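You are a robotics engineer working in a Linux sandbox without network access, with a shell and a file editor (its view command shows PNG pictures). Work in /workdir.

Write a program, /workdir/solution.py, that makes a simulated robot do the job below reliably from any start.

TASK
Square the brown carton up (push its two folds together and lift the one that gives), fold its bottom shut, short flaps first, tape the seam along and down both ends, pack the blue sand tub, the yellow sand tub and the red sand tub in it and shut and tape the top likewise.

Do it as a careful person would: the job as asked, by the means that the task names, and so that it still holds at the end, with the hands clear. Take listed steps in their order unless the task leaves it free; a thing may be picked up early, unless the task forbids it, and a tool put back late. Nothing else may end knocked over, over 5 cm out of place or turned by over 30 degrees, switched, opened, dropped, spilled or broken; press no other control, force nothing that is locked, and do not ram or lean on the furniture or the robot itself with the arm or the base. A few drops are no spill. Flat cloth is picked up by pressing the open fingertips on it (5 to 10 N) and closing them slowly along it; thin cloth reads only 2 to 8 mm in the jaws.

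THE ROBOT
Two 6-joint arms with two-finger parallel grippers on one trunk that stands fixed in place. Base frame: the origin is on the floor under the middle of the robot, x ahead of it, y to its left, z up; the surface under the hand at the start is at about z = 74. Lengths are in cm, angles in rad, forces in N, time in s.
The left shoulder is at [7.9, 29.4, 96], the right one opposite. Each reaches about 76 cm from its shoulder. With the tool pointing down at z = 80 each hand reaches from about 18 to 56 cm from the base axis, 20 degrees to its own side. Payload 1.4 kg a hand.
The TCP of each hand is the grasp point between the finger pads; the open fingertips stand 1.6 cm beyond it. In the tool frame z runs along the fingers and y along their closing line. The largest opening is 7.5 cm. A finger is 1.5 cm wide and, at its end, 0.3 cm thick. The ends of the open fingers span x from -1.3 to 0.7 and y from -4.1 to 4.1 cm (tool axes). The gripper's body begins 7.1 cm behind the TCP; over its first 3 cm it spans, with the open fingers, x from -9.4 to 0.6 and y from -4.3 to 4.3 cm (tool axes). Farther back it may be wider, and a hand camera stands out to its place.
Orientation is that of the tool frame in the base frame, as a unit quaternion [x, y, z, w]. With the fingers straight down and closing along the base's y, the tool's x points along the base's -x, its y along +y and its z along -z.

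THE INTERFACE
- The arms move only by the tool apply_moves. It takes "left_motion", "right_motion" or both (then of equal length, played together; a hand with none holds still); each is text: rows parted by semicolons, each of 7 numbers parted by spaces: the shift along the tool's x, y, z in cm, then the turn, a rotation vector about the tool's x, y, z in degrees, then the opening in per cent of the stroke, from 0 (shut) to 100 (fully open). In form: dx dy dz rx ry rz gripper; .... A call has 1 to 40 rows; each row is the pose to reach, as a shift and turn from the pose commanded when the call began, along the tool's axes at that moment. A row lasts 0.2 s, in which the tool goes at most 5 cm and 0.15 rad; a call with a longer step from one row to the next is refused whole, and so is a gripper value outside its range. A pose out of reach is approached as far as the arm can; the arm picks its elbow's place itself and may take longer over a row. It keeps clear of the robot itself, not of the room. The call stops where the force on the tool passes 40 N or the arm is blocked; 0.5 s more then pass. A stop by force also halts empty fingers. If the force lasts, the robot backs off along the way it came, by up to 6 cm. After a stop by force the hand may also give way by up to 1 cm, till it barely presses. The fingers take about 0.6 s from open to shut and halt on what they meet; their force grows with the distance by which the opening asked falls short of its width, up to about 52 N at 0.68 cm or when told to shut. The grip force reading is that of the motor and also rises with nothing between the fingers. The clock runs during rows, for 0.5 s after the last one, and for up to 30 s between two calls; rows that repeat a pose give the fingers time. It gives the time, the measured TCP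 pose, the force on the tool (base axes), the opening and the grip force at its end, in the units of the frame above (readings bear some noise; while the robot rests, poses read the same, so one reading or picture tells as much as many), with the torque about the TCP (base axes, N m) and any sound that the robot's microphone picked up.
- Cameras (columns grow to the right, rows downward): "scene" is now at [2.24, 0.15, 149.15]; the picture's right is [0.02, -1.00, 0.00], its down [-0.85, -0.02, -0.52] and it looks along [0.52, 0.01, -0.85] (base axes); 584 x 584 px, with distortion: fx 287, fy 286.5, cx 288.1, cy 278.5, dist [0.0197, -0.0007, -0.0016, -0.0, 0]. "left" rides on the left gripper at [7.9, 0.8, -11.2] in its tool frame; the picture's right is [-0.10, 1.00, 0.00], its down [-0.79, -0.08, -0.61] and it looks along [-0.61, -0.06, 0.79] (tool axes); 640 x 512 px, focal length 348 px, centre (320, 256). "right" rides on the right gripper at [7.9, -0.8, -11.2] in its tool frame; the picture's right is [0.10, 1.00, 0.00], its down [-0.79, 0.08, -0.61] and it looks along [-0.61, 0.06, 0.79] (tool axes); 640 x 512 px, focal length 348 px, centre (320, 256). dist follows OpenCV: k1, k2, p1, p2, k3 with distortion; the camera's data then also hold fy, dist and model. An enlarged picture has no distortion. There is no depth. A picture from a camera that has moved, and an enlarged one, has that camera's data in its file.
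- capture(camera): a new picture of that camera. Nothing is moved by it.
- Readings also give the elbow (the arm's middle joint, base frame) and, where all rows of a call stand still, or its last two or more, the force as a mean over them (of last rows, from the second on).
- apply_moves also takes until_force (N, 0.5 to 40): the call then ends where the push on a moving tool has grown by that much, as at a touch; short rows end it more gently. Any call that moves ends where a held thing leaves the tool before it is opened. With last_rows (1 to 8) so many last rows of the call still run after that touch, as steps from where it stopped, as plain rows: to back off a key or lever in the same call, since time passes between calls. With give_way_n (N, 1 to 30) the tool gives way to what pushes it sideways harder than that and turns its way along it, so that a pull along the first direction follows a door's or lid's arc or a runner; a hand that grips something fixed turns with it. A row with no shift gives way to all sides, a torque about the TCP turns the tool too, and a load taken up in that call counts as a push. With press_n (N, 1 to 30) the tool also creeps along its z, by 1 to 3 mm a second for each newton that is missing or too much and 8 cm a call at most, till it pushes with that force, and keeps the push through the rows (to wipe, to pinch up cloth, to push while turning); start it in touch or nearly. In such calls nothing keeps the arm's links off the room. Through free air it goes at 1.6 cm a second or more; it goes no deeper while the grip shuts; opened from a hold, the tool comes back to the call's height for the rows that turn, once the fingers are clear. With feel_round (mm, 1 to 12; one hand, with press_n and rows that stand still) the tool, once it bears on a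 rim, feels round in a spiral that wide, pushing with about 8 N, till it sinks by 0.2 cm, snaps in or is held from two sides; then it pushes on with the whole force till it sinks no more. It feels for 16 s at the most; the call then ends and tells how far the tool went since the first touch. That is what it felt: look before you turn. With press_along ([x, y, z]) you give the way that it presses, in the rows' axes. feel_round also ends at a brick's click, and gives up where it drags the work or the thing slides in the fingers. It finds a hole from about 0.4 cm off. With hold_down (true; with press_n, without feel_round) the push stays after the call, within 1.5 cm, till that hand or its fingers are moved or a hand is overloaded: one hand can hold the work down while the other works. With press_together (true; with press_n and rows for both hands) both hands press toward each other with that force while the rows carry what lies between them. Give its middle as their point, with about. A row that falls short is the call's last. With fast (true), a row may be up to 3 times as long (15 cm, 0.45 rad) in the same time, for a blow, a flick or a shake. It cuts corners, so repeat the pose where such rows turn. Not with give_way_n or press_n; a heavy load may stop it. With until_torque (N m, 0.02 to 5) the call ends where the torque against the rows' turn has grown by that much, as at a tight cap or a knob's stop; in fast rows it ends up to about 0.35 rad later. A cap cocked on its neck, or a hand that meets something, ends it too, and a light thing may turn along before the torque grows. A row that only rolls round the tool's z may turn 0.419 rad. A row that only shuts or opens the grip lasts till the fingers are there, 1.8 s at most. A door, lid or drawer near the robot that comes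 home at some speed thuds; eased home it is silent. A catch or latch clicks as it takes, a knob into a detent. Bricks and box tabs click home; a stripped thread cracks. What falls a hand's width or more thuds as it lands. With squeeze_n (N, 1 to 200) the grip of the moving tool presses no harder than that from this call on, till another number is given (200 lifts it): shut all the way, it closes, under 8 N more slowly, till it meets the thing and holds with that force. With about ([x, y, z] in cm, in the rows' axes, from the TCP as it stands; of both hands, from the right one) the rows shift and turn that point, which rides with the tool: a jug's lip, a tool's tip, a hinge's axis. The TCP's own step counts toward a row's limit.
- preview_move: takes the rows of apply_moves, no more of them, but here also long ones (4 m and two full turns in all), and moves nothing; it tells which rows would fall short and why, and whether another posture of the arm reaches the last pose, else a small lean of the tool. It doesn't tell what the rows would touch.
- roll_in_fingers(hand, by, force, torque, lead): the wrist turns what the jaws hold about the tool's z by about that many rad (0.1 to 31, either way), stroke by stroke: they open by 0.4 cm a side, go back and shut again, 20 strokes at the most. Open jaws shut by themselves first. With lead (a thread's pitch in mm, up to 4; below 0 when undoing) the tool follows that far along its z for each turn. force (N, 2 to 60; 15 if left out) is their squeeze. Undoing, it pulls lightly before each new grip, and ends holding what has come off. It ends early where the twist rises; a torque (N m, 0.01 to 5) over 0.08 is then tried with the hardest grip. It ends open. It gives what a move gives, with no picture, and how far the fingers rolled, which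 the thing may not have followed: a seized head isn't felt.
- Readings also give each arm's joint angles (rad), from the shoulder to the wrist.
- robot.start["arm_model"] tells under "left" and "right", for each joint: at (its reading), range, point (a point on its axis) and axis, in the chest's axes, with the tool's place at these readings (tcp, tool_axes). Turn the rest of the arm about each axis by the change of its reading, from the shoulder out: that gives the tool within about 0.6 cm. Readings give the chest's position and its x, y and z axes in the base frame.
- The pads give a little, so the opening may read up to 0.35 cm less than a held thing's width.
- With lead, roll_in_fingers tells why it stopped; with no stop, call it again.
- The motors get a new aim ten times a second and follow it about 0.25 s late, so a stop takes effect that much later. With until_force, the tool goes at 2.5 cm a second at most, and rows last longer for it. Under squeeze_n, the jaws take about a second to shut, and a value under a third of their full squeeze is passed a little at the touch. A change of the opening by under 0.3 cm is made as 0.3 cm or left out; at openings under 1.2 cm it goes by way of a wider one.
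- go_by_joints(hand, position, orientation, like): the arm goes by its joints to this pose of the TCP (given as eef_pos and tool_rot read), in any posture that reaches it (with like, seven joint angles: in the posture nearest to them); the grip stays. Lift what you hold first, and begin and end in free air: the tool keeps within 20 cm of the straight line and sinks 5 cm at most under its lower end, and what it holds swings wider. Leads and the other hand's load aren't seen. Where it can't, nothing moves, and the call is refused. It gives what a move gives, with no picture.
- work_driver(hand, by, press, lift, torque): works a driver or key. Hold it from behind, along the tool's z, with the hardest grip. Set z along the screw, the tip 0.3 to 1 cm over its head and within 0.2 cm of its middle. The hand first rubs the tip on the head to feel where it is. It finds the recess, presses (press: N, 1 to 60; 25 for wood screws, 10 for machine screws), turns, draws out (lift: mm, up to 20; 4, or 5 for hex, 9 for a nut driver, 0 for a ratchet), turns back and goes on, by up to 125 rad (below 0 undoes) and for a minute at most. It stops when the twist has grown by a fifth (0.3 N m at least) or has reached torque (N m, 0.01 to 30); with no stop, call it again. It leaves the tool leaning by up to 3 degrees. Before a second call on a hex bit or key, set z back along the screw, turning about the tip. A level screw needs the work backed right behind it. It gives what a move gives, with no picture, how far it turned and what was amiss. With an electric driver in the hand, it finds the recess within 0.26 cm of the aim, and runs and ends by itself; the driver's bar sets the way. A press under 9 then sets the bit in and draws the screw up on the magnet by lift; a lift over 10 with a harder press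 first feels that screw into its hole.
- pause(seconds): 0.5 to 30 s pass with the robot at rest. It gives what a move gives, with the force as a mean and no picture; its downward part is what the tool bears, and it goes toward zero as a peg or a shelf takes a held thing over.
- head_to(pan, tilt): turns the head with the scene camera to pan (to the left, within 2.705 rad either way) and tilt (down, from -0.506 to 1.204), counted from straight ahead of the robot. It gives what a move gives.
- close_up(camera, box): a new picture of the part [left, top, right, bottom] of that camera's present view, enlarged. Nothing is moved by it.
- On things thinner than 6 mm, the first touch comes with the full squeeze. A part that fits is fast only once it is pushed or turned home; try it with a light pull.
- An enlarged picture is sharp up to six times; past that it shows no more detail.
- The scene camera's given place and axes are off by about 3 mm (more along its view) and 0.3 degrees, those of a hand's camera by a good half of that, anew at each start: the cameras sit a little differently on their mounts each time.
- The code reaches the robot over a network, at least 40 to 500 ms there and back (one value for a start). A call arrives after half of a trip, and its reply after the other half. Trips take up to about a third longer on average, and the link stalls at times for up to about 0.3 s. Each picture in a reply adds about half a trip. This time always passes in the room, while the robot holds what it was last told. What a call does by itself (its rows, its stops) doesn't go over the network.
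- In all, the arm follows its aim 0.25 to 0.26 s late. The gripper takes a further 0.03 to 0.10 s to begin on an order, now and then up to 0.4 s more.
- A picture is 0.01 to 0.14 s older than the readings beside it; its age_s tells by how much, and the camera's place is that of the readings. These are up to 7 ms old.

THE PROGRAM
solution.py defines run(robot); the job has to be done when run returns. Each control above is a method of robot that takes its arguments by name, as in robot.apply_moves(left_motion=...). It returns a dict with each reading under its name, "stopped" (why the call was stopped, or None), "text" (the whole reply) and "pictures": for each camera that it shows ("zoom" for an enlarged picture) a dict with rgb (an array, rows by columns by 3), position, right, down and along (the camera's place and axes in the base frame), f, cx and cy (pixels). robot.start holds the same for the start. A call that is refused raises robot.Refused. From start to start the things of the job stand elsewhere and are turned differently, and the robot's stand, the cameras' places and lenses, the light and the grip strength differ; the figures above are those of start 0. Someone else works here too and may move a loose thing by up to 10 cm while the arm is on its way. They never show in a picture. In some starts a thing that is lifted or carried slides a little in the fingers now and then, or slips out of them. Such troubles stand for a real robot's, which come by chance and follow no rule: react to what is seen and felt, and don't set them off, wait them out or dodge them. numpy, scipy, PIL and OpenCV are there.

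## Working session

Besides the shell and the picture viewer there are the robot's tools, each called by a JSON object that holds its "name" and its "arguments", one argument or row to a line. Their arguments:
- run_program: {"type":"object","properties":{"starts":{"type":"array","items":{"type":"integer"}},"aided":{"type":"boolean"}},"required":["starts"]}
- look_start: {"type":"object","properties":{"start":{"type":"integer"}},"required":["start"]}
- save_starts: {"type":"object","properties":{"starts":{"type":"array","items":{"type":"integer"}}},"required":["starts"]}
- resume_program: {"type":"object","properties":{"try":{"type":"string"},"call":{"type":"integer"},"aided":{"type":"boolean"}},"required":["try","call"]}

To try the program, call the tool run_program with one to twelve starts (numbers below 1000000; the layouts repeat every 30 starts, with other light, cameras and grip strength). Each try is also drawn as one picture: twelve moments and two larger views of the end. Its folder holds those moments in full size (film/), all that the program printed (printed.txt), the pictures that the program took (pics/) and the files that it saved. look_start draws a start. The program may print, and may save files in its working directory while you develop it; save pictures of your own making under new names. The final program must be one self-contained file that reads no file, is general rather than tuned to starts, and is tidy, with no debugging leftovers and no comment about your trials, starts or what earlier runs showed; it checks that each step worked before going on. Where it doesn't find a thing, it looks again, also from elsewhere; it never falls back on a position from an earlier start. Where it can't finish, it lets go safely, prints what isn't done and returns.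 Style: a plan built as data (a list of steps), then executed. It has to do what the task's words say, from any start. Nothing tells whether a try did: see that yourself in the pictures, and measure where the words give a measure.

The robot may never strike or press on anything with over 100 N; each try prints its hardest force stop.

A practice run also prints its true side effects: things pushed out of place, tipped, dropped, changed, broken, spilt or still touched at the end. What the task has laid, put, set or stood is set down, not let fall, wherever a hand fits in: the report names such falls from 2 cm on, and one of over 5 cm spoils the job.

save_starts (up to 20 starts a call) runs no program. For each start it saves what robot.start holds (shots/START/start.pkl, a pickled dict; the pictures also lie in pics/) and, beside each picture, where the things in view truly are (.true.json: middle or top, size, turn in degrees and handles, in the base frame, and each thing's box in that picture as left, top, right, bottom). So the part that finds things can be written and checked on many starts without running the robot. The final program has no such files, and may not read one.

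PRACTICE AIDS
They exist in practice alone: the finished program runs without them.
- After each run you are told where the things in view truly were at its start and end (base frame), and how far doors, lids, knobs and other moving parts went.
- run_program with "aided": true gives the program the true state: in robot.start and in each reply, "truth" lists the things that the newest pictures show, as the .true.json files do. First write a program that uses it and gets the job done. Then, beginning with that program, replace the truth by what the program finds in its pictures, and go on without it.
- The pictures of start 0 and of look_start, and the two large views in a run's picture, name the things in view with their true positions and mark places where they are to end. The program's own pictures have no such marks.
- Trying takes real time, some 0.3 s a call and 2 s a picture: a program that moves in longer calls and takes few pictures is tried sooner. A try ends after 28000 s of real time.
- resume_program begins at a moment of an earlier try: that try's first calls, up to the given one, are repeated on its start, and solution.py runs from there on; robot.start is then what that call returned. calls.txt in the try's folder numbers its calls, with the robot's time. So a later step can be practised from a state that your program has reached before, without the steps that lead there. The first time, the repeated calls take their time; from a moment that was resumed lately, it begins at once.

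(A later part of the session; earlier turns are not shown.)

```bash
cd /workdir && cat src/a_base.py
```

```text
"""Erect a flat carton, tape its bottom, pack three sand tubs, and tape its top.

Lengths are in cm, forces in N, and angles in degrees except for joint angles.
"""
import math
from collections import namedtuple
from functools import partial
from itertools import product, takewhile

import cv2
import numpy as np
from scipy import ndimage
from scipy.optimize import least_squares, minimize
from scipy.spatial.transform import Rotation

X, Y, Z = np.eye(3)
HANDS = ('left', 'right')
TABLE = 74.0
STROKE = 7.5


class Trouble(Exception):
    """A step could not be done, or did not have its effect."""


# ---------------------------------------------------------------- geometry

def vec(*values):
    return np.array(values, float)


def norm(v):
    return float(np.linalg.norm(v))


def unit(v):
    return np.asarray(v, float) / norm(v)


def cos(deg):
    return math.cos(math.radians(deg))


def sin(deg):
    return math.sin(math.radians(deg))


def toward(deg):
    return vec(cos(deg), sin(deg), 0)


def heading(v):
    return math.degrees(math.atan2(v[1], v[0]))


def wrap(deg, period=360):
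    return (deg + period / 2) % period - period / 2


def level(p, z):
    return vec(p[0], p[1], z)


def turn(axis, deg):
    return Rotation.from_rotvec(unit(axis) * math.radians(deg)).as_matrix()


def rotvec(R):
    return Rotation.from_matrix(R).as_rotvec()


def blend(R0, R1, t):
    return R0 @ Rotation.from_rotvec(t * rotvec(R0.T @ R1)).as_matrix()


def frame(z, y):
    """Tool axes with the fingers along z, closing as nearly as can be along y."""
    z = unit(z)
    y = unit(y - z * np.dot(y, z))
    return np.column_stack([np.cross(y, z), y, z])


def lean(azimuth, tilt=0.0, roll=0.0):
    """Tool axes with the fingers tilted from straight down toward an azimuth."""
    return turn(Z, azimuth) @ turn(Y, -tilt) @ np.diag([-1.0, 1.0, -1.0]) @ turn(Z, roll)


class Block(namedtuple('Block', 'centre yaw half')):
    """An upright box that the arms keep clear of when they travel."""

    def gap(self, balls):
        d = np.abs((balls[:, :3] - self.centre) @ turn(Z, self.yaw)) - self.half
        return np.linalg.norm(np.maximum(d, 0), axis=1) + np.minimum(d.max(1), 0) - balls[:, 3]


def ball_gap(a, b):
    return (np.linalg.norm(a[:, None, :3] - b[None, :, :3], axis=2) - a[:, None, 3] - b[None, :, 3]).min()


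# ---------------------------------------------------------------- arms

TCP = vec(0, 0, 0)
TIP = vec(-0.3, 0, 1.6)
WRIST = vec(-4.4, 0, -16.6)
STRAIGHT_ELBOW = 0.3
YIELD = 0.15
JOINT_STIFFNESS = vec(80, 80, 80, 10, 10, 10)
FINGER_BALLS = np.array([[-0.3, 0, 0.5, 1.1], [-1.2, 0, -2, 1.6], [-2.8, 0, -5, 2.4]])
HAND_BALLS = np.array([[x, y, -8.8, 2.6] for x in (-7.2, -4.4, -1.6) for y in (-2.6, 2.6)]
                      + [[-4.4, 0, -12.5, 3.4], [*WRIST, 3.6], [2, 0, -12.5, 1.2], [5, 0, -12.5, 1.2], [8.2, 0, -12, 1.9]])

Way = namedtuple('Way', 'p R grip force', defaults=(None, None, None, None))
Way.__doc__ = 'Where the working point goes, the tool axes, the opening (%) and the push; None keeps what it was.'
NO_PUSH = vec(0, 0, 0)


class Arm:
    """One arm: its kinematics, the error of its readings, and what it has been told."""

    def __init__(self, name, model, chest):
        self.name = name
        self.used = [i for i, axis in enumerate(model['axis']) if norm(axis) > 0.5]
        self.q0 = np.array(model['at'])[self.used]
        self.low, self.high = np.array(model['range'])[self.used].T
        self.low[2] = STRAIGHT_ELBOW
        self.points = np.array(model['point'])[self.used] + chest
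        self.axes = np.array([unit(model['axis'][i]) for i in self.used])
        self.skews = [np.cross(np.eye(3), axis) for axis in self.axes]
        self.p0 = np.array(model['tcp']) + chest
        self.R0 = Rotation.from_matrix(np.array(model['tool_axes']).T).as_matrix()
        self.dq, self.dp = np.zeros(6), np.zeros(3)
        self.point = TIP
        self.release()
        self.q = self.width = self.command = self.aim = self.grip = self.camera = None
        self.force = NO_PUSH

    def take(self, weight, weight_at, balls, put_back):
        """Note what the hand now holds, and how that can be set down safely."""
        self.weight, self.weight_at, self.held, self.put_back = weight, weight_at, balls, put_back

    def release(self):
        self.take(0.0, TCP, np.zeros((0, 4)), None)

    def chain(self, q):
        """The tool's pose, and each joint's point and axis, as the robot reckons them."""
        R, shift, points, axes = np.eye(3), np.zeros(3), [], []
        for K, axis, p, d in zip(self.skews, self.axes, self.points, q - self.q0):
            points.append(R @ p + shift)
            axes.append(R @ axis)
            step = np.eye(3) + math.sin(d) * K + (1 - math.cos(d)) * K @ K
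            shift = shift + R @ (p - step @ p)
            R = R @ step
        return R @ self.p0 + shift, R @ self.R0, np.array(points), np.array(axes)

    def fk(self, q):
        p, R = self.chain(q + self.dq)[:2]
        return p + self.dp, R

    def ik(self, p, R, q, true=True):
        """Joint angles for a TCP pose, and their margin to the limits (below 0: out of reach)."""
        dq, dp = (self.dq, self.dp) if true else (0, 0)
        for _ in range(40):
            p1, R1, points, axes = self.chain(q + dq)
            error = np.r_[(p - dp - p1) / 20, rotvec(R @ R1.T)]
            if np.abs(error).max() < 1e-4:
                break
            J = np.vstack([np.cross(axes, p1 - points).T / 20, axes.T])
            step = np.linalg.solve(J.T @ J + 1e-4 * np.eye(6), J.T @ error)
            q = np.clip(q + step * min(1, 0.4 / np.abs(step).max()), self.low, self.high)
        miss = np.abs(error).max()
        return q, (min((q - self.low).min(), (self.high - q).min()) if miss < 3e-3 else -miss)

    def solve(self, p, R):
        wrist = p + R @ WRIST - self.points[0]
        swing = self.axes[0][2] * math.atan2(wrist[1], wrist[0])
        seeds = [self.q] + [vec(swing, *rest, 1.57, roll) for roll in (0, -1.5, 1.5)
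                            for rest in ((0.5, 1.6, 0.5), (0.3, 2.2, -0.8))]
        for seed in seeds:
            q, margin = self.ik(p, R, seed)
            if margin > 0:
                break
        return q, margin

    def ease(self, ways):
        """How well all these ways are within reach: the least margin to a joint's limit, as far as that matters."""
        return min(0.2, *(self.solve(way.p - way.R @ self.point, way.R)[1] for way in ways))

    def sag(self, q, force):
        """How far the soft joints yield while the tool carries its load and pushes with this force."""
        p, R, points, axes = self.chain(q + self.dq)
        torque = np.cross(p + R @ self.point - points, -force) + np.cross(p + R @ self.weight_at - points, -self.weight * Z)
        return (torque * axes).sum(1) / 100 / JOINT_STIFFNESS

    def balls(self, q, grip=None):
        """Spheres (x, y, z, radius) that cover the arm and what it holds."""
        p, R, points, axes = self.chain(q + self.dq)
        spread = vec(0, (self.grip if grip is None else grip) / 200 * STROKE, 0, 0)
        tool = np.vstack([FINGER_BALLS + spread, FINGER_BALLS - spread, HAND_BALLS, self.held])
        wrist, along = p + R @ WRIST, unit(points[3] - points[2])
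        across = np.cross(axes[2], along)
        knee = points[2] + 6 * along + 5.5 * across * np.sign(across[2])
        parts = [np.c_[p + tool[:, :3] @ R.T, tool[:, 3]],
                 [[*(wrist + 6.3 * unit(points[4] - wrist)), 3.7], [*points[2], 6], [*(wrist + points[3]) / 2, 3.8]],
                 np.c_[np.linspace(knee, points[3], 7), np.full(7, 3.9)],
                 np.c_[np.linspace(points[1], points[2], 7), np.full(7, 3.9)]]
        return np.vstack(parts) + np.r_[self.dp, 0]

    def at(self):
        """Where the working point is."""
        p, R = self.fk(self.q)
        return p + R @ self.point

    def goal(self):
        """Where the working point has been sent."""
        return self.aim[0] + self.aim[1] @ self.point


# ---------------------------------------------------------------- pictures

class View:
    """A picture with its camera."""

    def __init__(self, picture):
        self.rgb = np.asarray(picture['rgb'])
        self.p = np.array(picture['position'], float)
        self.R = np.array([picture['right'], picture['down'], picture['along']], float)
        self.K = np.array([[picture['f'], 0, picture['cx']], [0, picture.get('fy', picture['f']), picture['cy']], [0, 0, 1]], float)
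        self.dist = np.array(picture.get('dist', np.zeros(5)), float)

    def pixel(self, points):
        c = (np.asarray(points, float) - self.p) @ self.R.T
        depth = np.maximum(c[..., 2], 0.5)
        x, y = c[..., 0] / depth, c[..., 1] / depth
        if self.dist.any():
            k1, k2, p1, p2, k3 = self.dist
            r2 = x * x + y * y
            gain = 1 + r2 * (k1 + r2 * (k2 + r2 * k3))
            x, y = x * gain + 2 * p1 * x * y + p2 * (r2 + 2 * x * x), y * gain + p1 * (r2 + 2 * y * y) + 2 * p2 * x * y
        return np.stack([self.K[0, 0] * x + self.K[0, 2], self.K[1, 1] * y + self.K[1, 2]], -1)

    def ray(self, pixels):
        pixels = np.asarray(pixels, float)
        flat = cv2.undistortPoints(pixels.reshape(-1, 1, 2), self.K, self.dist).reshape(-1, 2)
        return (np.c_[flat, np.ones(len(flat))] @ self.R).reshape(pixels.shape[:-1] + (3,))

    def on_level(self, pixels, z):
        d = self.ray(pixels)
        return self.p + d * ((z - self.p[2]) / d[..., 2])[..., None]

    def sample(self, image, points):
        """An image's values where a grid of points is seen."""
        pixels = self.pixel(points).astype(np.float32)
        return cv2.remap(image, pixels[..., 0], pixels[..., 1], cv2.INTER_LINEAR)

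    def scale(self, point):
        """Pixels per cm at a point."""
        return self.K[0, 0] / np.maximum((np.asarray(point) - self.p) @ self.R[2], 1)


# ---------------------------------------------------------------- the robot

class Rig:
    """Moves the arms in true coordinates, with pushes, and takes pictures."""

    def __init__(self, robot):
        self.robot = robot
        start = robot.start
        start = dev_start(start)  #DEV
        chest = np.array(start['chest position'], float)
        self.arms = {hand: Arm(hand, start['arm_model'][hand], chest) for hand in HANDS}
        self.left, self.right = self.arms.values()
        self.blocks = {}
        self.scene = self.head = None
        self.sounds = ''
        self.read(start)
        for arm in self.arms.values():
            arm.grip = min(100.0, arm.width / STROKE * 100)
            self.settle(arm)
            view, (p, R) = View(start['pictures'][arm.name]), arm.command
            arm.camera = (view.p - p) @ R, view.R @ R

    def read(self, reply):
        dev_read(self, reply)  #DEV
        self.sounds += ''.join(line for line in reply.get('text', '').split('\n') if line.startswith('heard:'))
        for hand, arm in self.arms.items():
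            if hand + '_eef_pos' in reply:
                pose = np.array(reply[hand + '_eef_pos'], float), Rotation.from_quat(reply[hand + '_tool_rot']).as_matrix()
                arm.q = arm.ik(*pose, np.array(reply[hand + '_joint angles'])[arm.used], true=False)[0]
                arm.width = reply[hand + '_width']
        return reply

    def heard(self):
        sounds, self.sounds = self.sounds, ''
        return sounds

    @staticmethod
    def settle(arm):
        """After a stop the arm is commanded to where it stands."""
        arm.command = arm.chain(arm.q)[:2]
        arm.force = NO_PUSH
        arm.aim = arm.fk(arm.q + arm.sag(arm.q, NO_PUSH))

    def move(self, left=None, right=None, step=3.0, swing=0.11, hold=0):
        """Take one or both hands through waypoints, by so many cm and rad a row at most."""
        ways = {self.arms[hand]: [w] if isinstance(w, Way) else w for hand, w in zip(HANDS, (left, right)) if w is not None}
        last = {arm: Way(arm.goal(), arm.aim[1], arm.grip, arm.force) for arm in ways}
        rows = {arm: [] for arm in ways}
        for k in range(max(map(len, ways.values()))):
            ahead = {arm: Way(*(old if new is None else new for old, new in zip(last[arm], w[min(k, len(w) - 1)])))
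                     for arm, w in ways.items()}
            count = max(self.row_count(arm, last[arm], ahead[arm], step, swing) for arm in ways)
            for arm in ways:
                a, b = last[arm], ahead[arm]
                rows[arm] += [Way(a.p + (b.p - a.p) * t, blend(a.R, b.R, t), b.grip, a.force + (b.force - a.force) * t)
                              for t in np.arange(1, count + 1) / count]
            last = ahead
        self.play(self.divided({arm: self.commands(arm, r + r[-1:] * hold) for arm, r in rows.items()}))

    def follow(self, only=1, **ways):
        """Take hands through waypoints, making up at each for how far the soft arms fell short (only along some axes)."""
        extras = {hand: np.zeros(3) for hand in ways}
        DEV['quiet'] = 1  #DEV
        for row in zip(*ways.values()):
            self.move(step=1, **{hand: way._replace(p=way.p + extras[hand]) for hand, way in zip(ways, row)})
            dev_follow(self, ways, row, extras)  #DEV
            for hand, way in zip(ways, row):
                extra = extras[hand] + 0.8 * only * (way.p - self.arms[hand].at())
                extras[hand] = extra / max(1, norm(extra) / 3)
        DEV['quiet'] = 0  #DEV

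    def feel(self, arm, place):
        """Lower a hand onto what lies at about this place, and return the height at which it bears."""
        for depth in np.arange(1, 7, 0.7):
            self.move(**{arm.name: Way(place - depth * Z)}, step=1)
            if (arm.at() - arm.goal())[2] > 1.5:
                return arm.at()[2] + YIELD
        raise Trouble('there is nothing under the %s hand' % arm.name)

    @staticmethod
    def row_count(arm, a, b, step, swing):
        push = norm(b.force - a.force)
        shift = max(norm(b.p - a.p) / step, norm(b.p - a.p - (b.R - a.R) @ arm.point) / 3.5)
        return max(1, math.ceil(max(shift + push / 2, norm(rotvec(a.R.T @ b.R)) / swing + push / 4) - 1e-6))

    @staticmethod
    def commands(arm, rows):
        """Each row with the pose that has to be commanded for it."""
        q, out = arm.q, []
        for row in rows:
            q, margin = arm.ik(row.p - row.R @ arm.point, row.R, q)
            if margin < -0.02:
                log('UNREACHABLE', arm.name, np.round(row.p, 1), np.round(q, 2), round(margin, 3))  #DEV
                raise Trouble('the %s hand cannot reach its place' % arm.name)
            dev_row(arm, q, margin)  #DEV
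            out.append((row, arm.chain(np.clip(q - arm.sag(q, row.force), arm.low + 0.01, arm.high - 0.01))[:2]))
        return out

    @staticmethod
    def divided(plans):
        """Split any row whose command is too far from the one before it."""
        out = {arm: [(None, arm.command)] for arm in plans}
        for rows in zip(*plans.values()):
            jumps = [(arm, row, *out[arm][-1][1], *command) for arm, (row, command) in zip(plans, rows)]
            count = 1 + int(max(max(norm(p - p0) / 4.9, norm(rotvec(R0.T @ R)) / 0.147) for _, _, p0, R0, p, R in jumps))
            for arm, row, p0, R0, p, R in jumps:
                out[arm] += [(row, (p0 + (p - p0) * t, blend(R0, R, t))) for t in np.arange(1, count + 1) / count]
        return {arm: plan[1:] for arm, plan in out.items()}

    def play(self, plans):
        for first in range(0, len(next(iter(plans.values()))), 40):
            part = {arm: plan[first:first + 40] for arm, plan in plans.items()}
            motion = {}
            for arm, plan in part.items():
                p0, R0 = arm.command
                motion[arm.name + '_motion'] = ';'.join(
                    ' '.join('%.3f' % v for v in (*(R0.T @ (p - p0)), *np.degrees(rotvec(R0.T @ R)), row.grip))
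                    for row, (p, R) in plan)
            try:
                reply = self.read(self.robot.apply_moves(**motion))
            except self.robot.Refused as refusal:
                raise Trouble('a move was refused: %s' % refusal) from None
            for arm, plan in part.items():
                row, arm.command = plan[-1]
                arm.aim, arm.grip, arm.force = (row.p - row.R @ arm.point, row.R), row.grip, row.force
            dev_moved(self, part, reply)  #DEV
            if reply['stopped'] or 'out of reach' in reply['text']:
                for arm in part:
                    self.settle(arm)
                raise Trouble('a move was stopped: %s' % (reply['stopped'] or 'out of reach'))

    def clearance(self, arm, q, other, grip=None):
        balls = arm.balls(q, grip)
        return min([ball_gap(balls, other) - 1] + [block.gap(balls).min() for block in self.blocks.values()])

    def route(self, arm, end, grip):
        """Joint waypoints from where the arm is to the end, clear of the blocks and of the other arm."""
        start = arm.ik(*arm.aim, arm.q)[0]
        other = next(a.balls(a.q) for a in self.arms.values() if a is not arm)
        ends = [(arm.fk(q)[0], self.clearance(arm, q, other, grip)) for q in (start, end)]

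        def steps(a, b):
            return list(np.linspace(a, b, 2 + int(np.abs((b - a) * (3, 3, 2.5, 1.5, 1.2, 1)).max() / 0.16))[1:])

        def is_clear(q):
            p = arm.fk(q)[0]
            need = min([3.5] + [gap - 0.4 + 0.3 * max(0, norm(p - at) - 2) for at, gap in ends])
            return self.clearance(arm, q, other, grip) > need

        def grow(paths, target):
            path = min(paths, key=lambda path: norm(path[-1] - target))
            whole = steps(path[-1], target)
            free = list(takewhile(is_clear, whole))
            paths.append(path + free)
            return len(free) == len(whole)

        chance = np.random.default_rng(0)
        trees = [[start]], [[end]]
        for k in range(500):
            if grow(trees[k % 2], trees[1 - k % 2][-1][-1]):
                break
            bend = chance.normal(0, min(0.2 + k / 100, 0.8), 6) * (0.7, 1, 1, 1, 0.7, 0.3)
            grow(trees[k % 2], np.clip(start + chance.uniform() * (end - start) + bend, arm.low + 0.2, arm.high - 0.2))
        else:
            log('NO WAY', np.round(start, 2), np.round(end, 2), [(f1(p), round(g, 1)) for p, g in ends])  #DEV
            raise Trouble('there is no free way for the %s hand' % arm.name)
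        path = trees[0][-1] + trees[1][-1][-2::-1]
        for _ in range(40 if k else 0):
            i, j = sorted(chance.integers(len(path), size=2))
            cut = steps(path[i], path[j])
            if len(cut) < j - i and all(map(is_clear, cut)):
                path[i + 1:j + 1] = cut
        return path

    def travel(self, arm, way):
        """Take one hand through free air to a waypoint."""
        end, margin = arm.solve(way.p - way.R @ arm.point, way.R)
        if margin < -0.02:
            log('UNREACHABLE travel', arm.name, np.round(way.p, 1), np.round(end, 2), round(margin, 3))  #DEV
            raise Trouble('the %s hand cannot reach its place' % arm.name)
        grip = arm.grip if way.grip is None else way.grip
        poses = [arm.fk(q) for q in self.route(arm, end, grip)]
        self.move(**{arm.name: [Way(p + R @ arm.point, R, grip, NO_PUSH) for p, R in poses]}, step=4.2, swing=0.135)

    def wait(self, seconds):
        self.read(self.robot.pause(seconds=seconds))

    def look(self, camera='scene'):
        view = View(self.read(self.robot.capture(camera=camera))['pictures'][camera])
        if camera == 'scene':
            self.scene = view
        else:
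            arm = self.arms[camera]
            p, R = arm.fk(arm.q)
            view.p, view.R = p + R @ arm.camera[0], arm.camera[1] @ R.T
        return view

    def face(self, pan, tilt):
        if self.head != (pan, tilt):
            self.head = pan, tilt
            self.read(self.robot.head_to(pan=pan, tilt=tilt))
            self.look()

    def zoom(self, point, radius):
        """An enlarged picture of the scene within so many cm of a point."""
        height, width = self.scene.rgb.shape[:2]
        half = min(radius * self.scene.scale(point), min(height, width) / 2 - 1)
        u, v = np.clip(self.scene.pixel(point), half, (width - half, height - half))
        reply = self.robot.close_up(camera='scene', box=[int(u - half), int(v - half), int(u + half), int(v + half)])
        return View(self.read(reply)['pictures']['zoom'])
```

```bash
cd /workdir && cat src/b_things.py src/c_see.py src/c_true.py
```

```text
# ---------------------------------------------------------------- the things

HALF_LENGTH, HALF_WIDTH, HALF_HEIGHT, FLAP, BOARD = 11.0, 7.5, 5.05, 7.5, 0.35
END, SIDE = HALF_LENGTH + BOARD, HALF_WIDTH + BOARD

COLOURS = ('blue', 'yellow', 'red')
TUB_RADIUS, TUB_HEIGHT, TRAY_FLOOR = 2.6, 4.2, 0.4


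class Box(namedtuple('Box', 'centre yaw')):
    """The squared carton. s runs along its seam to the left, n across it away from the robot."""

    @property
    def s(self):
        return toward(self.yaw)

    @property
    def n(self):
        return toward(self.yaw - 90)

    @property
    def rim(self):
        return self.centre + HALF_HEIGHT * Z

    def block(self, above, near=SIDE, far=SIDE):
        """The room that it takes, with flaps that stand so high above its rim."""
        top = self.rim[2] + above
        return Block(level(self.centre + (far - near) / 2 * self.n, (top + TABLE) / 2), self.yaw,
                     vec(END, (near + far) / 2, (top - TABLE) / 2))


Gun = namedtuple('Gun', 'hub yaw')
Gun.__doc__ = "The tape gun lying on its side: the middle of its roll, and the heading from its handle to its head."

# Places on the gun, from the middle of its roll: toward its head, to its left, and up.
HANDLE = vec(-10.5, -2.6, -0.3)
ROLLER = vec(10.3, -6.0, 0)
GUN_MIDDLE = vec(-1, -1, 0)
GUN_WEIGHT = 4.5
GUN_HEIGHT = TABLE + 2.9
ROLLER_RADIUS = 1.2
GUN_BALLS = np.array([[3.9 * cos(a), 3.9 * sin(a), z, 1.8] for a in range(0, 360, 36) for z in (-1.4, 1.4)] + [[0, 0, 0, 3.4]]
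                     + [[f, -2.6, 0, 1.7] for f in (-8, -11, -14, -17.5)] + [[*ROLLER, 2.7], [6.5, -4, 0, 2.8]])


def gun_block(gun):
    return Block(level(gun.hub + turn(Z, gun.yaw) @ vec(-3.8, -0.95, 0), GUN_HEIGHT), gun.yaw, vec(15.4, 6.4, 2.9))


# ---------------------------------------------------------------- seeing

def cuboid(centre, half, axes=np.eye(3)):
    return centre + np.array(list(product((-1, 1), repeat=3))) * half @ axes


def cylinder(centre, radius, height):
    return np.array([centre + radius * toward(a) + z * Z for a in range(0, 360, 15) for z in (-height / 2, height / 2)])


def paint(canvas, pixels):
    cv2.fillConvexPoly(canvas, cv2.convexHull(np.round(pixels * 16).astype(np.int32)), 255, cv2.LINE_8, 4)


def paint_balls(canvas, view, balls, corner=(0, 0)):
    balls = balls[(balls[:, :3] - view.p) @ view.R[2] > 10]
    for pixel, radius in zip(view.pixel(balls[:, :3]) - corner, balls[:, 3] * view.scale(balls[:, :3])):
        cv2.circle(canvas, (int(pixel[0]), int(pixel[1])), int(radius), 255, -1)


def silhouette(view, parts, balls=()):
    canvas = np.zeros(view.rgb.shape[:2], np.uint8)
    for part in parts:
        paint(canvas, view.pixel(part))
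    for some in balls:
        paint_balls(canvas, view, some)
    return canvas


def log_colour(view):
    return np.log(cv2.GaussianBlur(view.rgb.astype(np.float32), (0, 0), 0.8) + 4)


def table_colour(view):
    """The table is the coolest colour in front of the robot; all others are judged against it, whatever the light."""
    samples = view.sample(log_colour(view), np.array([[(x, y, TABLE) for x in range(42, 66, 2) for y in range(-45, 25, 2)]]))[0]
    return np.median(samples[np.argsort(samples[:, 0] - samples[:, 2])[:len(samples) * 3 // 10]], 0)


class Colours:
    """What each pixel of a picture seems to show."""

    def __init__(self, view, table):
        r, g, b = np.moveaxis(log_colour(view) - table, 2, 0)
        self.light = (r + g) / 2
        self.red = r - g > 0.85
        self.yellow = (g - b > 0.5) & (r - g < 0.34 * (g - b))
        self.blue = b - g > 0.4
        self.brown = (r - b > 0.42) & ~self.red & ~self.yellow
        self.orange = self.brown & (r - b > 1.05) & (r - g > 0.4) & (self.light > -0.9)
        self.table = (np.abs(r - b) < 0.3) & (self.light > -0.35)
        self.dark = (r - b < 0.42) & (self.light < -0.35)


def evidence_within(view, evidence, parts):
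    """Evidence is 1 where a thing seems to be, -1 where it is not, and 0 where that cannot be told."""
    inside = silhouette(view, parts)
    return cv2.mean(evidence, inside)[0] * cv2.countNonZero(inside)


def outline_misfit(view, evidence, parts):
    return 1 - evidence_within(view, evidence, parts) / (np.maximum(evidence, 0).sum() + 1)


def fit_outline(view, evidence, shape, guesses, steps, penalty=lambda x: 0):
    """The values for which the convex parts of shape(values) cover most of the evidence, and the share that does not fit."""
    total = np.maximum(evidence, 0).sum() + 1

    def misfit(x):
        return 1 - evidence_within(view, evidence, shape(x)) / total + penalty(x)

    def descend(x, size, rounds):
        simplex = np.vstack([x, x + size * np.diag(steps)])
        return minimize(misfit, x, method='Nelder-Mead', options=dict(initial_simplex=simplex, maxfev=rounds * len(x), xatol=0.03, fatol=1e-4))

    best = min((descend(x, 1.5, 25) for x in sorted(guesses, key=misfit)[:3]), key=lambda fit: fit.fun)
    for size in (-1, 0.4):
        best = descend(best.x, size, 45)
    return best.x, best.fun


def evidence_of(mask, hidden):
    return np.where(hidden, 0, np.where(mask, 1, -1)).astype(np.float32)


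def plan_view(view, image, z, x_range, y_range, cell=0.25):
    """An image laid out on a level plane, and the place of each of its cells."""
    x, y = np.meshgrid(np.arange(*x_range, cell), np.arange(*y_range, cell), indexing='ij')
    places = np.stack([x, y, np.full_like(x, z)], -1)
    return view.sample(image.astype(np.float32), places), places


def largest_patch(mask, least=1):
    labels, count = ndimage.label(ndimage.binary_opening(mask, iterations=least))
    if not count:
        raise Trouble('nothing of the colour sought is in view')
    return labels == 1 + np.bincount(labels.ravel())[1:].argmax()


# The carton's stances: which way its long walls' width and its open end point, and how high its middle is.
FLAT, LYING, LYING_TAPED, BOTTOM_UP, UPRIGHT = 'flat', 'lying', 'lying with its bottom shut', 'bottom up', 'upright'
SKEWS = {FLAT: 2, LYING: 90, LYING_TAPED: 90, BOTTOM_UP: 90, UPRIGHT: 90}
NEAR, FAR, LEFT, RIGHT = range(4)


def carton_axes(stance, x, y, yaw, skew):
    """The carton's middle, and the directions of its long walls, of its short walls and toward its working end."""
    s, n = toward(yaw), toward(yaw - 90)
    if stance in (BOTTOM_UP, UPRIGHT):
        return vec(x, y, TABLE + HALF_HEIGHT + (FLAP + 0.1 if stance == BOTTOM_UP else BOARD)), s, sin(skew) * n - cos(skew) * s, Z
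    across = sin(skew) * Z - cos(skew) * s
    return vec(x, y, TABLE + BOARD) + HALF_WIDTH * across, s, across, -n


def carton_flaps(middle, s, across, up, angles):
    """The corners of the near, far, left and right flap at one end: two at the crease, then two at the free edge."""
    over, beside = unit(across - s * (across @ s)), unit(s - across * (across @ s))
    long = [(side * HALF_WIDTH * across, -side * over, 10.7 * s, HALF_HEIGHT) for side in (-1, 1)]
    short = [(side * HALF_LENGTH * s, -side * beside, 7.2 * across, HALF_HEIGHT - BOARD) for side in (1, -1)]
    flaps = []
    for (wall, inward, half, height), angle in zip(long + short, angles):
        crease = middle + wall - BOARD / 2 * inward + height * up
        edge = crease + FLAP * (cos(angle) * up + sin(angle) * inward)
        flaps.append(np.array([crease - half, crease + half, edge + half, edge - half]))
    return flaps


def carton_shape(stance, values):
    """Values: x, y, yaw, the angle between long and short walls, and the angles of the four flaps at the working end."""
    middle, s, across, up = carton_axes(stance, *values[:4])
    walls = cuboid(middle, (END, SIDE, HALF_HEIGHT), np.array([s, across, up])) if stance != FLAT else \
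        cuboid(middle, (HALF_LENGTH + HALF_WIDTH, 0.55, HALF_HEIGHT), np.array([s, Z, up]))
    parts = [walls] + carton_flaps(middle, s, across, up, values[4:])
    if stance in (FLAT, LYING, BOTTOM_UP):
        parts += carton_flaps(middle, s, across, -up, (0, 0, 0, 0))
    return parts


def in_sight(eye, points, sheets):
    """Which points no sheet hides; a sheet is a parallelogram."""
    free = np.ones(len(points), bool)
    for a, b, _, d in sheets:
        normal = np.cross(b - a, d - a)
        share = (a - eye) @ normal / ((points - eye) @ normal + 1e-9)
        place = (eye + share[:, None] * (points - eye) - a) @ np.linalg.pinv(np.array([b - a, d - a]))
        free &= (share > 0.995) | (np.abs(place - 0.5).max(1) > 0.5)
    return free


def flap_angles(view, light, evidence, stance, values, which):
    """The angles at which the flaps' free edges lie best on edges in the picture."""
    slope = np.dstack([cv2.Sobel(light, cv2.CV_32F, *order) for order in ((1, 0), (0, 1))]) * (evidence != 0)[..., None]
    axes = carton_axes(stance, *values[:4])
    walls = [np.array([a, b, b - 10 * axes[3], a - 10 * axes[3]]) for a, b, _, _ in carton_flaps(*axes, values[4:])]
    along = np.linspace(0.1, 0.97, 24)[:, None]

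    def merit(angles, k):
        flaps = carton_flaps(*axes, angles)
        a, b, c, d = flaps.pop(k)
        total = 0
        for begin, end in ((a, d), (b, c), (d, c)):
            points = begin + along * (end - begin)
            way = unit(np.diff(view.pixel([begin, end]), axis=0)[0])
            aside = np.cross(unit(end - begin), unit(begin - view.p))
            band = points + np.array([-0.15, 0, 0.15])[:, None, None] * unit(aside)
            strength = np.minimum(np.abs(view.sample(slope, band) @ (-way[1], way[0])).max(0) / 0.3, 1)
            astray = view.sample(evidence, band).max(0) < -0.9
            total += np.mean((strength - 0.35 - 2 * astray) * in_sight(view.p, points, walls + flaps))
        return total + evidence_within(view, evidence, carton_shape(stance, np.r_[values[:4], angles])) / view.scale(axes[0]) ** 2 / 15

    angles = np.array(values[4:], float)
    for k in which + which[:-1]:
        options = np.tile(angles, (32, 1))
        options[:, k] = np.linspace(-32, 92, 32)
        angles = max(options, key=partial(merit, k=k))
    return angles


def gun_shape(hub, axes):
    """The roll and the handle of a gun with these axes (columns: toward its head, to its left, up)."""
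    return [hub + part @ axes.T for part in (cylinder(vec(0, 0, 0.1), 5.33, 5), cuboid(vec(-12.3, -2.6, 0), (6.6, 1.1, 1.05)))]


def head_shape(hub, axes):
    """The roll, and the tape that runs from it round the roller."""
    strand = np.vstack([cylinder(ROLLER, ROLLER_RADIUS, 4.8), cuboid(vec(4.5, 0.5, 0), (0.1, 0.1, 2.4))])
    return [gun_shape(hub, axes)[0], hub + strand @ axes.T]


# ---------------------------------------------------------------- finding out where the hands truly are

def finger(side, sections):
    return np.array([(x, side * (STROKE / 2 + 0.15 + y), z) for z, back, thick in sections for x in (back, 0.7) for y in (0, thick)])


def landmarks(arm):
    """In tool axes: the hand camera's case and the two open fingertips, and the parts that they grow out of."""
    middle, axes = arm.camera[0] - 1.2 * arm.camera[1][2], arm.camera[1]
    marks = [cuboid(middle, 1.1, axes)] + [finger(side, ((1.6, -0.4, 0.15), (-1.4, -3.7, 1))) for side in (1, -1)]
    stems = [np.vstack([cuboid(middle, 0.6), cuboid(vec(-2, 0, -12.5), 0.7)])]
    return marks, stems + [finger(side, ((-1.2, -3.5, 1), (-5.5, -9, 2.2))) for side in (1, -1)]


def outline_filter(view, arm, q, which):
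    """A filter that answers to a landmark's dark outline on a light ground, its corner in the picture, and the share in sight."""
    p, R = arm.fk(q)
    marks, stems = ([view.pixel(p + part @ R.T) for part in parts] for parts in landmarks(arm))
    mark, scale = marks.pop(which), view.scale(p)
    corner = np.floor(mark.min(0) - 0.7 * scale).astype(int)
    body, rest = np.zeros((2, *np.ceil(mark.max(0) + 0.7 * scale - corner).astype(int)[::-1]), np.uint8)
    paint(body, mark - corner)
    for other in marks + stems:
        paint(rest, other - corner)
    paint_balls(rest, view, np.delete(arm.balls(q), [0, 1, 2, 3, 4, 5, 14, 15, 16], 0) * (1, 1, 1, 0.9), corner)
    whole = cv2.GaussianBlur(body.astype(np.float32), (0, 0), 0.15 * scale) - body
    seen = whole * (cv2.GaussianBlur(rest, (0, 0), 0.1 * scale) < 30)
    outer, inner = np.maximum(seen, 0), np.maximum(-seen, 0)
    return outer / (outer.sum() + 1) - inner / (inner.sum() + 1), corner, np.abs(seen).sum() / np.abs(whole).sum()


def find_landmark(view, light, arm, q, which, reach):
    """The pixel at which a landmark's middle is seen, within reach of where it is expected, or None."""
    pattern, corner, share = outline_filter(view, arm, q, which)
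    p, R = arm.fk(q)
    span = int(reach * view.scale(p)) + 2
    size = np.array(pattern.shape[::-1]) + 2 * span
    window = cv2.getRectSubPix(np.clip(light, -0.9, -0.15), tuple(size.tolist()), tuple((corner - span + (size - 1) / 2).tolist()))
    contrast = cv2.GaussianBlur(cv2.matchTemplate(window, pattern, cv2.TM_CCORR), (0, 0), 1)
    if share < 0.5 or contrast.max() < 0.2:
        return None
    shift = np.array(cv2.minMaxLoc(contrast)[3]) - span
    return view.pixel(p + R @ landmarks(arm)[0][which].mean(0)) + shift


ERROR_SPREAD = np.r_[np.radians([1, 1, 1, 4, 4, 4]), 2, 2, 2, 0.25, 0.25, 0.25]


def fit_arm(arm, shots, touches):
    """Fit the errors of the joint readings to pictures (view, lightness, joint angles) and to touches (joint angles, height).

    Returns how many of the landmarks agree with the fit.
    """
    middles = [mark.mean(0) for mark in landmarks(arm)[0]]
    errors = np.zeros(12)

    def misses(x, sightings):
        arm.dq, arm.dp = x[:6], x[6:9]
        poses = [arm.fk(q) for _, _, q in shots]
        return np.array([(shots[k][0].pixel(poses[k][0] + poses[k][1] @ (middles[which] + x[9:] * (which == 0))) - pixel)
                         / shots[k][0].scale(poses[k][0]) for k, which, pixel in sightings]).reshape(-1, 2)

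    def residuals(x, sightings, noise):
        seen = misses(x, sightings).ravel() / noise
        felt = [(lowest_point(arm, q) - z) / noise * 2 for q, z in touches]
        return np.r_[seen, felt, 0.7 * x / ERROR_SPREAD]

    arm.dq, arm.dp = errors[:6], errors[6:9]
    for reach, marks, noise in ((4, [0], 0.8), (2, [0, 1, 2], 0.4), (0.8, [0, 1, 2], 0.2)):
        found = [(k, which, find_landmark(view, light, arm, q, which, reach)) for k, (view, light, q) in enumerate(shots) for which in marks]
        found = [sighting for sighting in found if sighting[2] is not None]
        errors = least_squares(residuals, errors, loss='soft_l1', x_scale=ERROR_SPREAD, args=(found, noise)).x
        apart = np.linalg.norm(misses(errors, found), axis=1)
    log('   CAL', arm.name, np.round(np.degrees(errors[:6]), 1), np.round(errors[6:], 2), ' '.join('%d.%d:%.2f' % (k, w, a) for (k, w, _), a in zip(found, apart)), [round(lowest_point(arm, q) - z, 2) for q, z in touches])  #DEV
    return int((apart < 0.4).sum())


def lowest_point(arm, q):
    p, R = arm.fk(q)
    return min((p + R @ vec(x, y, 1.6))[2] for x in (-0.4, 0.7) for y in (-0.25, 0.25))
```

```bash
cd /workdir && cat src/c_work.py
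```

```text
# ---------------------------------------------------------------- finding the things

PARKING = dict(left=Way(vec(22, 42, 97), lean(35, 20)), right=Way(vec(20, -50, 97), lean(-45, 10)))
HEAD_POSES = ((-0.35, 0.95), (-0.65, 0.85), (0.0, 0.85))
BOARDS_BEHIND = 41


class Job:
    """What is known of the things, and the places chosen for the work."""

    def __init__(self, robot):
        self.rig = Rig(robot)
        self.table = self.edge = self.right_end = None
        self.stance, self.carton, self.box = FLAT, np.zeros(8), None
        self.gun = self.gun_home = self.gun_rest = self.grasp = None
        self.flat = self.bench = self.taping = None

    @property
    def flaps(self):
        return self.carton[4:]

    def expect(self, stance=None, box=None, flaps=None):
        """Note how the carton now stands, so that it is looked for there and the arms keep clear of it."""
        self.stance = stance or self.stance
        if box:
            self.carton[:4] = *box.centre[:2], box.yaw, SKEWS[self.stance]
        if flaps is not None:
            self.flaps[:] = flaps
        x, y, yaw, skew = self.carton[:4]
        self.box = Box(vec(x, y, TABLE) if self.stance == FLAT else carton_axes(self.stance, x, y, yaw, skew)[0], yaw)
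        corners = np.vstack(carton_shape(self.stance, self.carton)) @ turn(Z, yaw)
        low, high = corners.min(0), corners.max(0)
        self.rig.blocks['carton'] = Block(turn(Z, yaw) @ (low + high) / 2, yaw, (high - low) / 2)


def park(job, *hands):
    """Take the hands out of the scene camera's view of the work."""
    for hand in hands or HANDS:
        arm = job.rig.arms[hand]
        arm.point = TIP
        if norm(arm.goal() - PARKING[hand].p) > 1:
            job.rig.travel(arm, PARKING[hand])


def glance(job, point=None, radius=None):
    """A picture of the scene or of a part of it, its colours, and the pixels that the arms hide."""
    view = job.rig.look() if point is None else job.rig.zoom(point, radius)
    hidden = silhouette(view, [], [arm.balls(arm.q) + (0, 0, 0, 0.8) for arm in job.rig.arms.values()]) > 0
    return view, Colours(view, job.table), hidden


def search(job, find):
    """Find a thing; where that fails, look again with the head turned elsewhere."""
    try:
        for pose in HEAD_POSES:
            job.rig.face(*pose)
            try:
                return find()
            except Trouble as trouble:
                log('   SEARCH', pose, trouble)  #DEV
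                failure = trouble
        raise failure
    finally:
        job.rig.face(*HEAD_POSES[0])


def table_patch(job, view, mask, z, least):
    """The places of the largest patch of a colour on the table."""
    image, places = plan_view(view, mask, z, (job.edge + 0.5, job.edge + BOARDS_BEHIND), (job.right_end + 6, 40))
    return places[largest_patch(ndimage.binary_fill_holes(image > 0.5), least)]


def see_table(job):
    job.table = table_colour(job.rig.look())
    view, colours, _ = glance(job)
    image, places = plan_view(view, colours.table, TABLE, (20, 75), (-100, 40), 0.5)
    top = largest_patch(image > 0.5, 2)
    job.edge = np.percentile(places[top.argmax(0), 0, 0][top.any(0) & (places[0, :, 1] > -60)], 30) + 1.2
    job.right_end = places[top][:, 1].min()
    job.rig.blocks['table'] = Block(vec(job.edge + 50, 0, TABLE - 10), 0, vec(50, 120, 10))
    job.rig.blocks['boards'] = Block(vec(job.edge + BOARDS_BEHIND + 17, 0, TABLE), 0, vec(20, 120, 60))


def see_tray(job):
    view, colours, hidden = glance(job)
    middle, size, yaw = cv2.minAreaRect(table_patch(job, view, colours.dark & ~hidden, TABLE + 0.8, 3)[:, :2].astype(np.float32))
    if not 15 < min(size) <= max(size) < 24:
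        raise Trouble('the tray is not found')
    job.rig.blocks['tray'] = Block(level(middle, TABLE), yaw, vec(size[0] / 2 - 0.3, size[1] / 2 - 0.3, 1.2))
    dev_seen('order tray', middle)  #DEV


def tub_block(lid):
    return Block(lid - TUB_HEIGHT / 2 * Z, 0, vec(2.4, 2.4, TUB_HEIGHT / 2))


def on_tray(job, place, margin=0.0):
    tray = job.rig.blocks['tray']
    return bool((np.abs((place - tray.centre) @ turn(Z, tray.yaw)) < tray.half - margin)[:2].all())


def find_lid(view, mask, z, x_range, y_range):
    """The middle of the patch that is most like a tub's lid, or None."""
    image, places = plan_view(view, mask, z - 0.4, x_range, y_range)
    radius = np.hypot(*np.mgrid[-16:17, -16:17]) / 4
    disc, ring = radius < 2.4, (radius > 3.2) & (radius < 4)
    likeness = cv2.filter2D(image, -1, disc / disc.sum() - ring / ring.sum(), borderType=cv2.BORDER_CONSTANT)
    best = places[np.unravel_index(likeness.argmax(), likeness.shape)]
    if likeness.max() > 0.6:
        return level(places[(image > 0.5) & (np.linalg.norm(places - best, axis=2) < 3.6)].mean(0), z)


def gun_outline(job, view):
    """The pixels that the tape gun covers where it was last seen lying."""
    if 'gun' not in job.rig.blocks:
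        return np.zeros(view.rgb.shape[:2], bool)
    return silhouette(view, [], [np.c_[job.gun.hub + GUN_BALLS[:, :3] @ turn(Z, job.gun.yaw).T, GUN_BALLS[:, 3] + 0.5]]) > 0


def see_tub(job, colour):
    """The middle of the top of a tub's lid."""
    def find():
        view, colours, _ = glance(job)
        mask = getattr(colours, colour) & ~gun_outline(job, view)
        for z in (TABLE + TUB_HEIGHT + TRAY_FLOOR, TABLE + TUB_HEIGHT):
            lid = find_lid(view, mask, z, (job.edge - 3, job.edge + BOARDS_BEHIND - 3), (job.right_end + 15, 45))
            if lid is None:
                raise Trouble('the %s tub is not found' % colour)
            if on_tray(job, lid):
                break
        return lid

    lid = search(job, find)
    job.rig.blocks[colour] = tub_block(lid)
    dev_seen(colour + ' sand tub', lid)  #DEV
    return lid


def fit_gun(view, colours, hidden, guesses):
    mask = colours.orange | colours.red
    near = silhouette(view, [cylinder(guesses[0].hub, 22, 4)]) > 0
    evidence = evidence_of(mask, hidden | ~near | colours.brown & ~mask)
    (x, y, yaw), misfit = fit_outline(view, evidence, lambda v: gun_shape(level(v, GUN_HEIGHT), turn(Z, v[2])),
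                                      [vec(*gun.hub[:2], gun.yaw) for gun in guesses], (0.7, 0.7, 5))
    log('   GUN %.1f %.1f yaw %.1f misfit %.2f' % (x, y, yaw, misfit))  #DEV
    dev_overlay('gun', view, evidence, gun_shape(vec(x, y, GUN_HEIGHT), turn(Z, yaw)))  #DEV
    if misfit > 0.45:
        raise Trouble('the tape gun is not found')
    return Gun(vec(x, y, GUN_HEIGHT), wrap(yaw))


def see_gun(job):
    def look(*where):
        view, colours, hidden = glance(job, *where)
        return view, colours, hidden | (silhouette(view, carton_shape(job.stance, job.carton) if job.box else []) > 0)

    def find():
        view, colours, hidden = look()
        hub = level(table_patch(job, view, (colours.orange | colours.red) & ~hidden, TABLE + 4, 12).mean(0), GUN_HEIGHT)
        return fit_gun(*look(hub - 5 * X, 24), [Gun(hub, yaw) for yaw in range(-180, 180, 15)])

    job.gun = search(job, find)
    job.rig.blocks['gun'] = gun_block(job.gun)
    dev_seen('red tape gun', job.rig.blocks['gun'].centre, job.gun.yaw)  #DEV
    return job.gun


def carton_evidence(job, view, colours, hidden):
    """Tape, the table's wooden edge and the pictures on the boards are brown too, so they count for little."""
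    evidence = evidence_of(colours.brown, hidden | gun_outline(job, view) | colours.red | colours.yellow | colours.blue)
    top = np.array([(x, y, TABLE) for x in (job.edge + 0.5, job.edge + BOARDS_BEHIND) for y in np.linspace(job.right_end + 10, 40, 20)])
    evidence[(evidence > 0) & (colours.orange | (silhouette(view, [top]) == 0))] = 0.02
    return evidence


def fit_carton(job, view, evidence, stance, guesses):
    return fit_outline(view, evidence, partial(carton_shape, stance), guesses, (1, 1, 4, 4, 10, 10, 10, 10),
                       lambda v: ((v[3] - SKEWS[stance]) / 200) ** 2 + 1e-4 * np.abs(v[4:] - job.flaps).sum())


def carton_guesses(job, view, evidence, stance):
    spot = np.argwhere(largest_patch(evidence > 0.5, 3)).mean(0)[::-1]
    guesses = [np.r_[job.carton[:3], SKEWS[stance], job.flaps]] if job.box else []
    for yaw in range(45, 180, 15):
        guess = np.r_[0, 0, yaw, SKEWS[stance], job.flaps]
        offset = np.vstack(carton_shape(stance, guess)).mean(0)
        guess[:2] = (view.on_level(spot, offset[2]) - offset)[:2]
        guesses.append(guess)
    return guesses


def see_box(job, stances=(), scan=()):
    """Find the carton in one of these stances, and measure the flaps named in scan."""
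    def find():
        view, colours, hidden = glance(job)
        brown = carton_evidence(job, view, colours, hidden) > 0.5
        view, colours, hidden = glance(job, table_patch(job, view, brown, TABLE + 6 * (job.stance != FLAT), 6).mean(0), 26)
        evidence = carton_evidence(job, view, colours, hidden)
        fits = {stance: fit_carton(job, view, evidence, stance, carton_guesses(job, view, evidence, stance))
                for stance in stances or [job.stance]}
        stance = min(fits, key=lambda stance: fits[stance][1])
        values = np.r_[fits[stance][0][:4], job.flaps]
        if scan:
            values[4:] = flap_angles(view, colours.light, evidence, stance, values, scan)
        dev_carton(view, evidence, stance, values, fits.values())  #DEV
        if fits[stance][1] > 0.22:
            raise Trouble('the carton is not found')
        return stance, values

    job.stance, job.carton = search(job, find)
    job.expect()
    return job.box


def confirm_box(job):
    """With the hands about to touch it, make sure that the carton is still where it was seen."""
    view, colours, hidden = glance(job, job.rig.blocks['carton'].centre, 26)
    evidence = carton_evidence(job, view, colours, hidden)
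    values, misfit = fit_carton(job, view, evidence, job.stance, [job.carton])
    gain = outline_misfit(view, evidence, carton_shape(job.stance, np.r_[job.carton[:4], values[4:]])) - misfit
    log('   CONFIRM', f1(values[:4] - job.carton[:4]), 'misfit %.2f gain %.2f' % (misfit, gain))  #DEV
    if gain > 0.06 and (norm(values[:2] - job.carton[:2]) > 1.3 or abs(values[2] - job.carton[2]) > 7):
        raise Trouble('the carton has been moved')


def free_spot(job, x, y, yaw, length, width):
    """The place nearest to (x, y), to the right of the tray, where an outline of these half sizes is clear of it."""
    outline = [(a, b, 0) for a in np.linspace(-length, length, 13) for b in np.linspace(-width, width, 13)] @ turn(Z, yaw).T
    while job.rig.blocks['tray'].gap(np.c_[outline + (x, y, TABLE), np.zeros(len(outline))]).min() < 1.2:
        y -= 0.25
    return vec(x, y, TABLE)


def survey(job):
    """Find everything, and choose the places to work at."""
    job.rig.blocks['things'] = Block(vec(75, 0, TABLE), 0, vec(47, 120, 8))
    park(job)
    search(job, partial(see_table, job))
    search(job, partial(see_tray, job))
    job.gun_home = see_gun(job)
    for colour in COLOURS:
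        see_tub(job, colour)
    see_box(job)
    del job.rig.blocks['things']
    home = job.gun_home.hub
    y = max(-20.5, home[1] + 27.5)
    job.flat = Box(free_spot(job, max(52, job.edge + 17), max(-19, home[1] + 35), 90, 11.4, 12.6), 90)
    x = max(46, job.edge + 10.5)
    yaw = 97 + 1.3 * (x - 46)
    job.bench = Box(free_spot(job, x, y, yaw, END, SIDE + 1.5), yaw)
    job.taping = Box(free_spot(job, max(48, job.edge + 11), y, TAPING_YAW, END, SIDE), TAPING_YAW)
    hub = vec(max(53, job.edge + 14), job.taping.centre[1] - 24, GUN_HEIGHT)
    job.gun_rest = Gun(hub, heading(hub - job.rig.right.points[0]) + 70)
    log('SPOTS', job.edge, job.right_end, f1(job.flat.centre), f1(job.bench.centre), f1(job.taping.centre))  #DEV


# Poses (x, y, z, azimuth, tilt, roll) in which the scene camera sees a hand's landmarks against the table.
SHOWING = dict(left=[(39, -24, 97, -20, 70, 85), (40, -25, 100, -95, 75, 0), (37, -19, 100, -90, 50, -85), (38, -21, 99, -80, 60, -100),
                     (52, -23, 91, -70, 75, -75), (54, -23, 90, -60, 75, -100), (49, -8, 99, -20, 70, -60), (51, -19, 87, 10, 70, -40)],
               right=[(48, -12, 91, 95, 60, 0), (43, -11, 96, 75, 75, -5), (44, -11, 90, 30, 70, -75), (44, -11, 97, 75, 75, 75),
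                      (55, -14, 89, 85, 70, 105), (52, -21, 89, 75, 20, 65), (38, -13, 99, 15, 15, -15), (37, -31, 95, -45, 60, 55)])
TOUCHING = dict(left=((58, -70), (47, 0)), right=((47, 0), (20, 0)))


def on_flat(job, flat, hand):
    """A place on top of the flat carton, well inside the table's edge, for this hand's fingertips."""
    along, height = dict(left=(7, 0.87), right=(-14, 1.25))[hand]
    place = flat.centre + along * flat.s + height * Z
    return place + np.clip(job.edge + 5 - place[0], -2, 4) * flat.n


def calibrate(job, hand):
    """The readings are off by centimetres, so show the hand to the scene camera and touch the flat carton with it."""
    rig, arm = job.rig, job.rig.arms[hand]
    shots, touches = [], []
    arm.point = TCP
    for x, y, z, *angles in SHOWING[hand]:
        rig.travel(arm, Way(vec(x, y, z), lean(*angles), 100))
        rig.wait(0.5)
        p, R = arm.fk(arm.q)
        view, colours, _ = glance(job, p + R @ vec(2, 0, -5), 15)
        shots.append((view, colours.light, arm.q))
    fit_arm(arm, shots, touches)
    rig.settle(arm)
    park(job, hand)
    place = on_flat(job, see_box(job), hand)
    for tilt, roll in TOUCHING[hand]:
        rig.travel(arm, Way(place + 4 * Z, lean(heading(place - arm.points[0]), tilt, roll), 0))
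        confirm_box(job)
        rig.feel(arm, place + Z)
        touches.append((arm.q, place[2] - YIELD))
        rig.move(**{hand: Way(level(arm.at(), place[2] + 4))})
    pickle.dump(([(v.__dict__, l, q) for v, l, q in shots], touches, arm.camera), open('cal_%s.pkl' % hand, 'wb'))  #DEV
    if fit_arm(arm, shots, touches) < 6:
        raise Trouble('the %s hand is not seen well enough' % hand)
    rig.settle(arm)
    park(job, hand)
```

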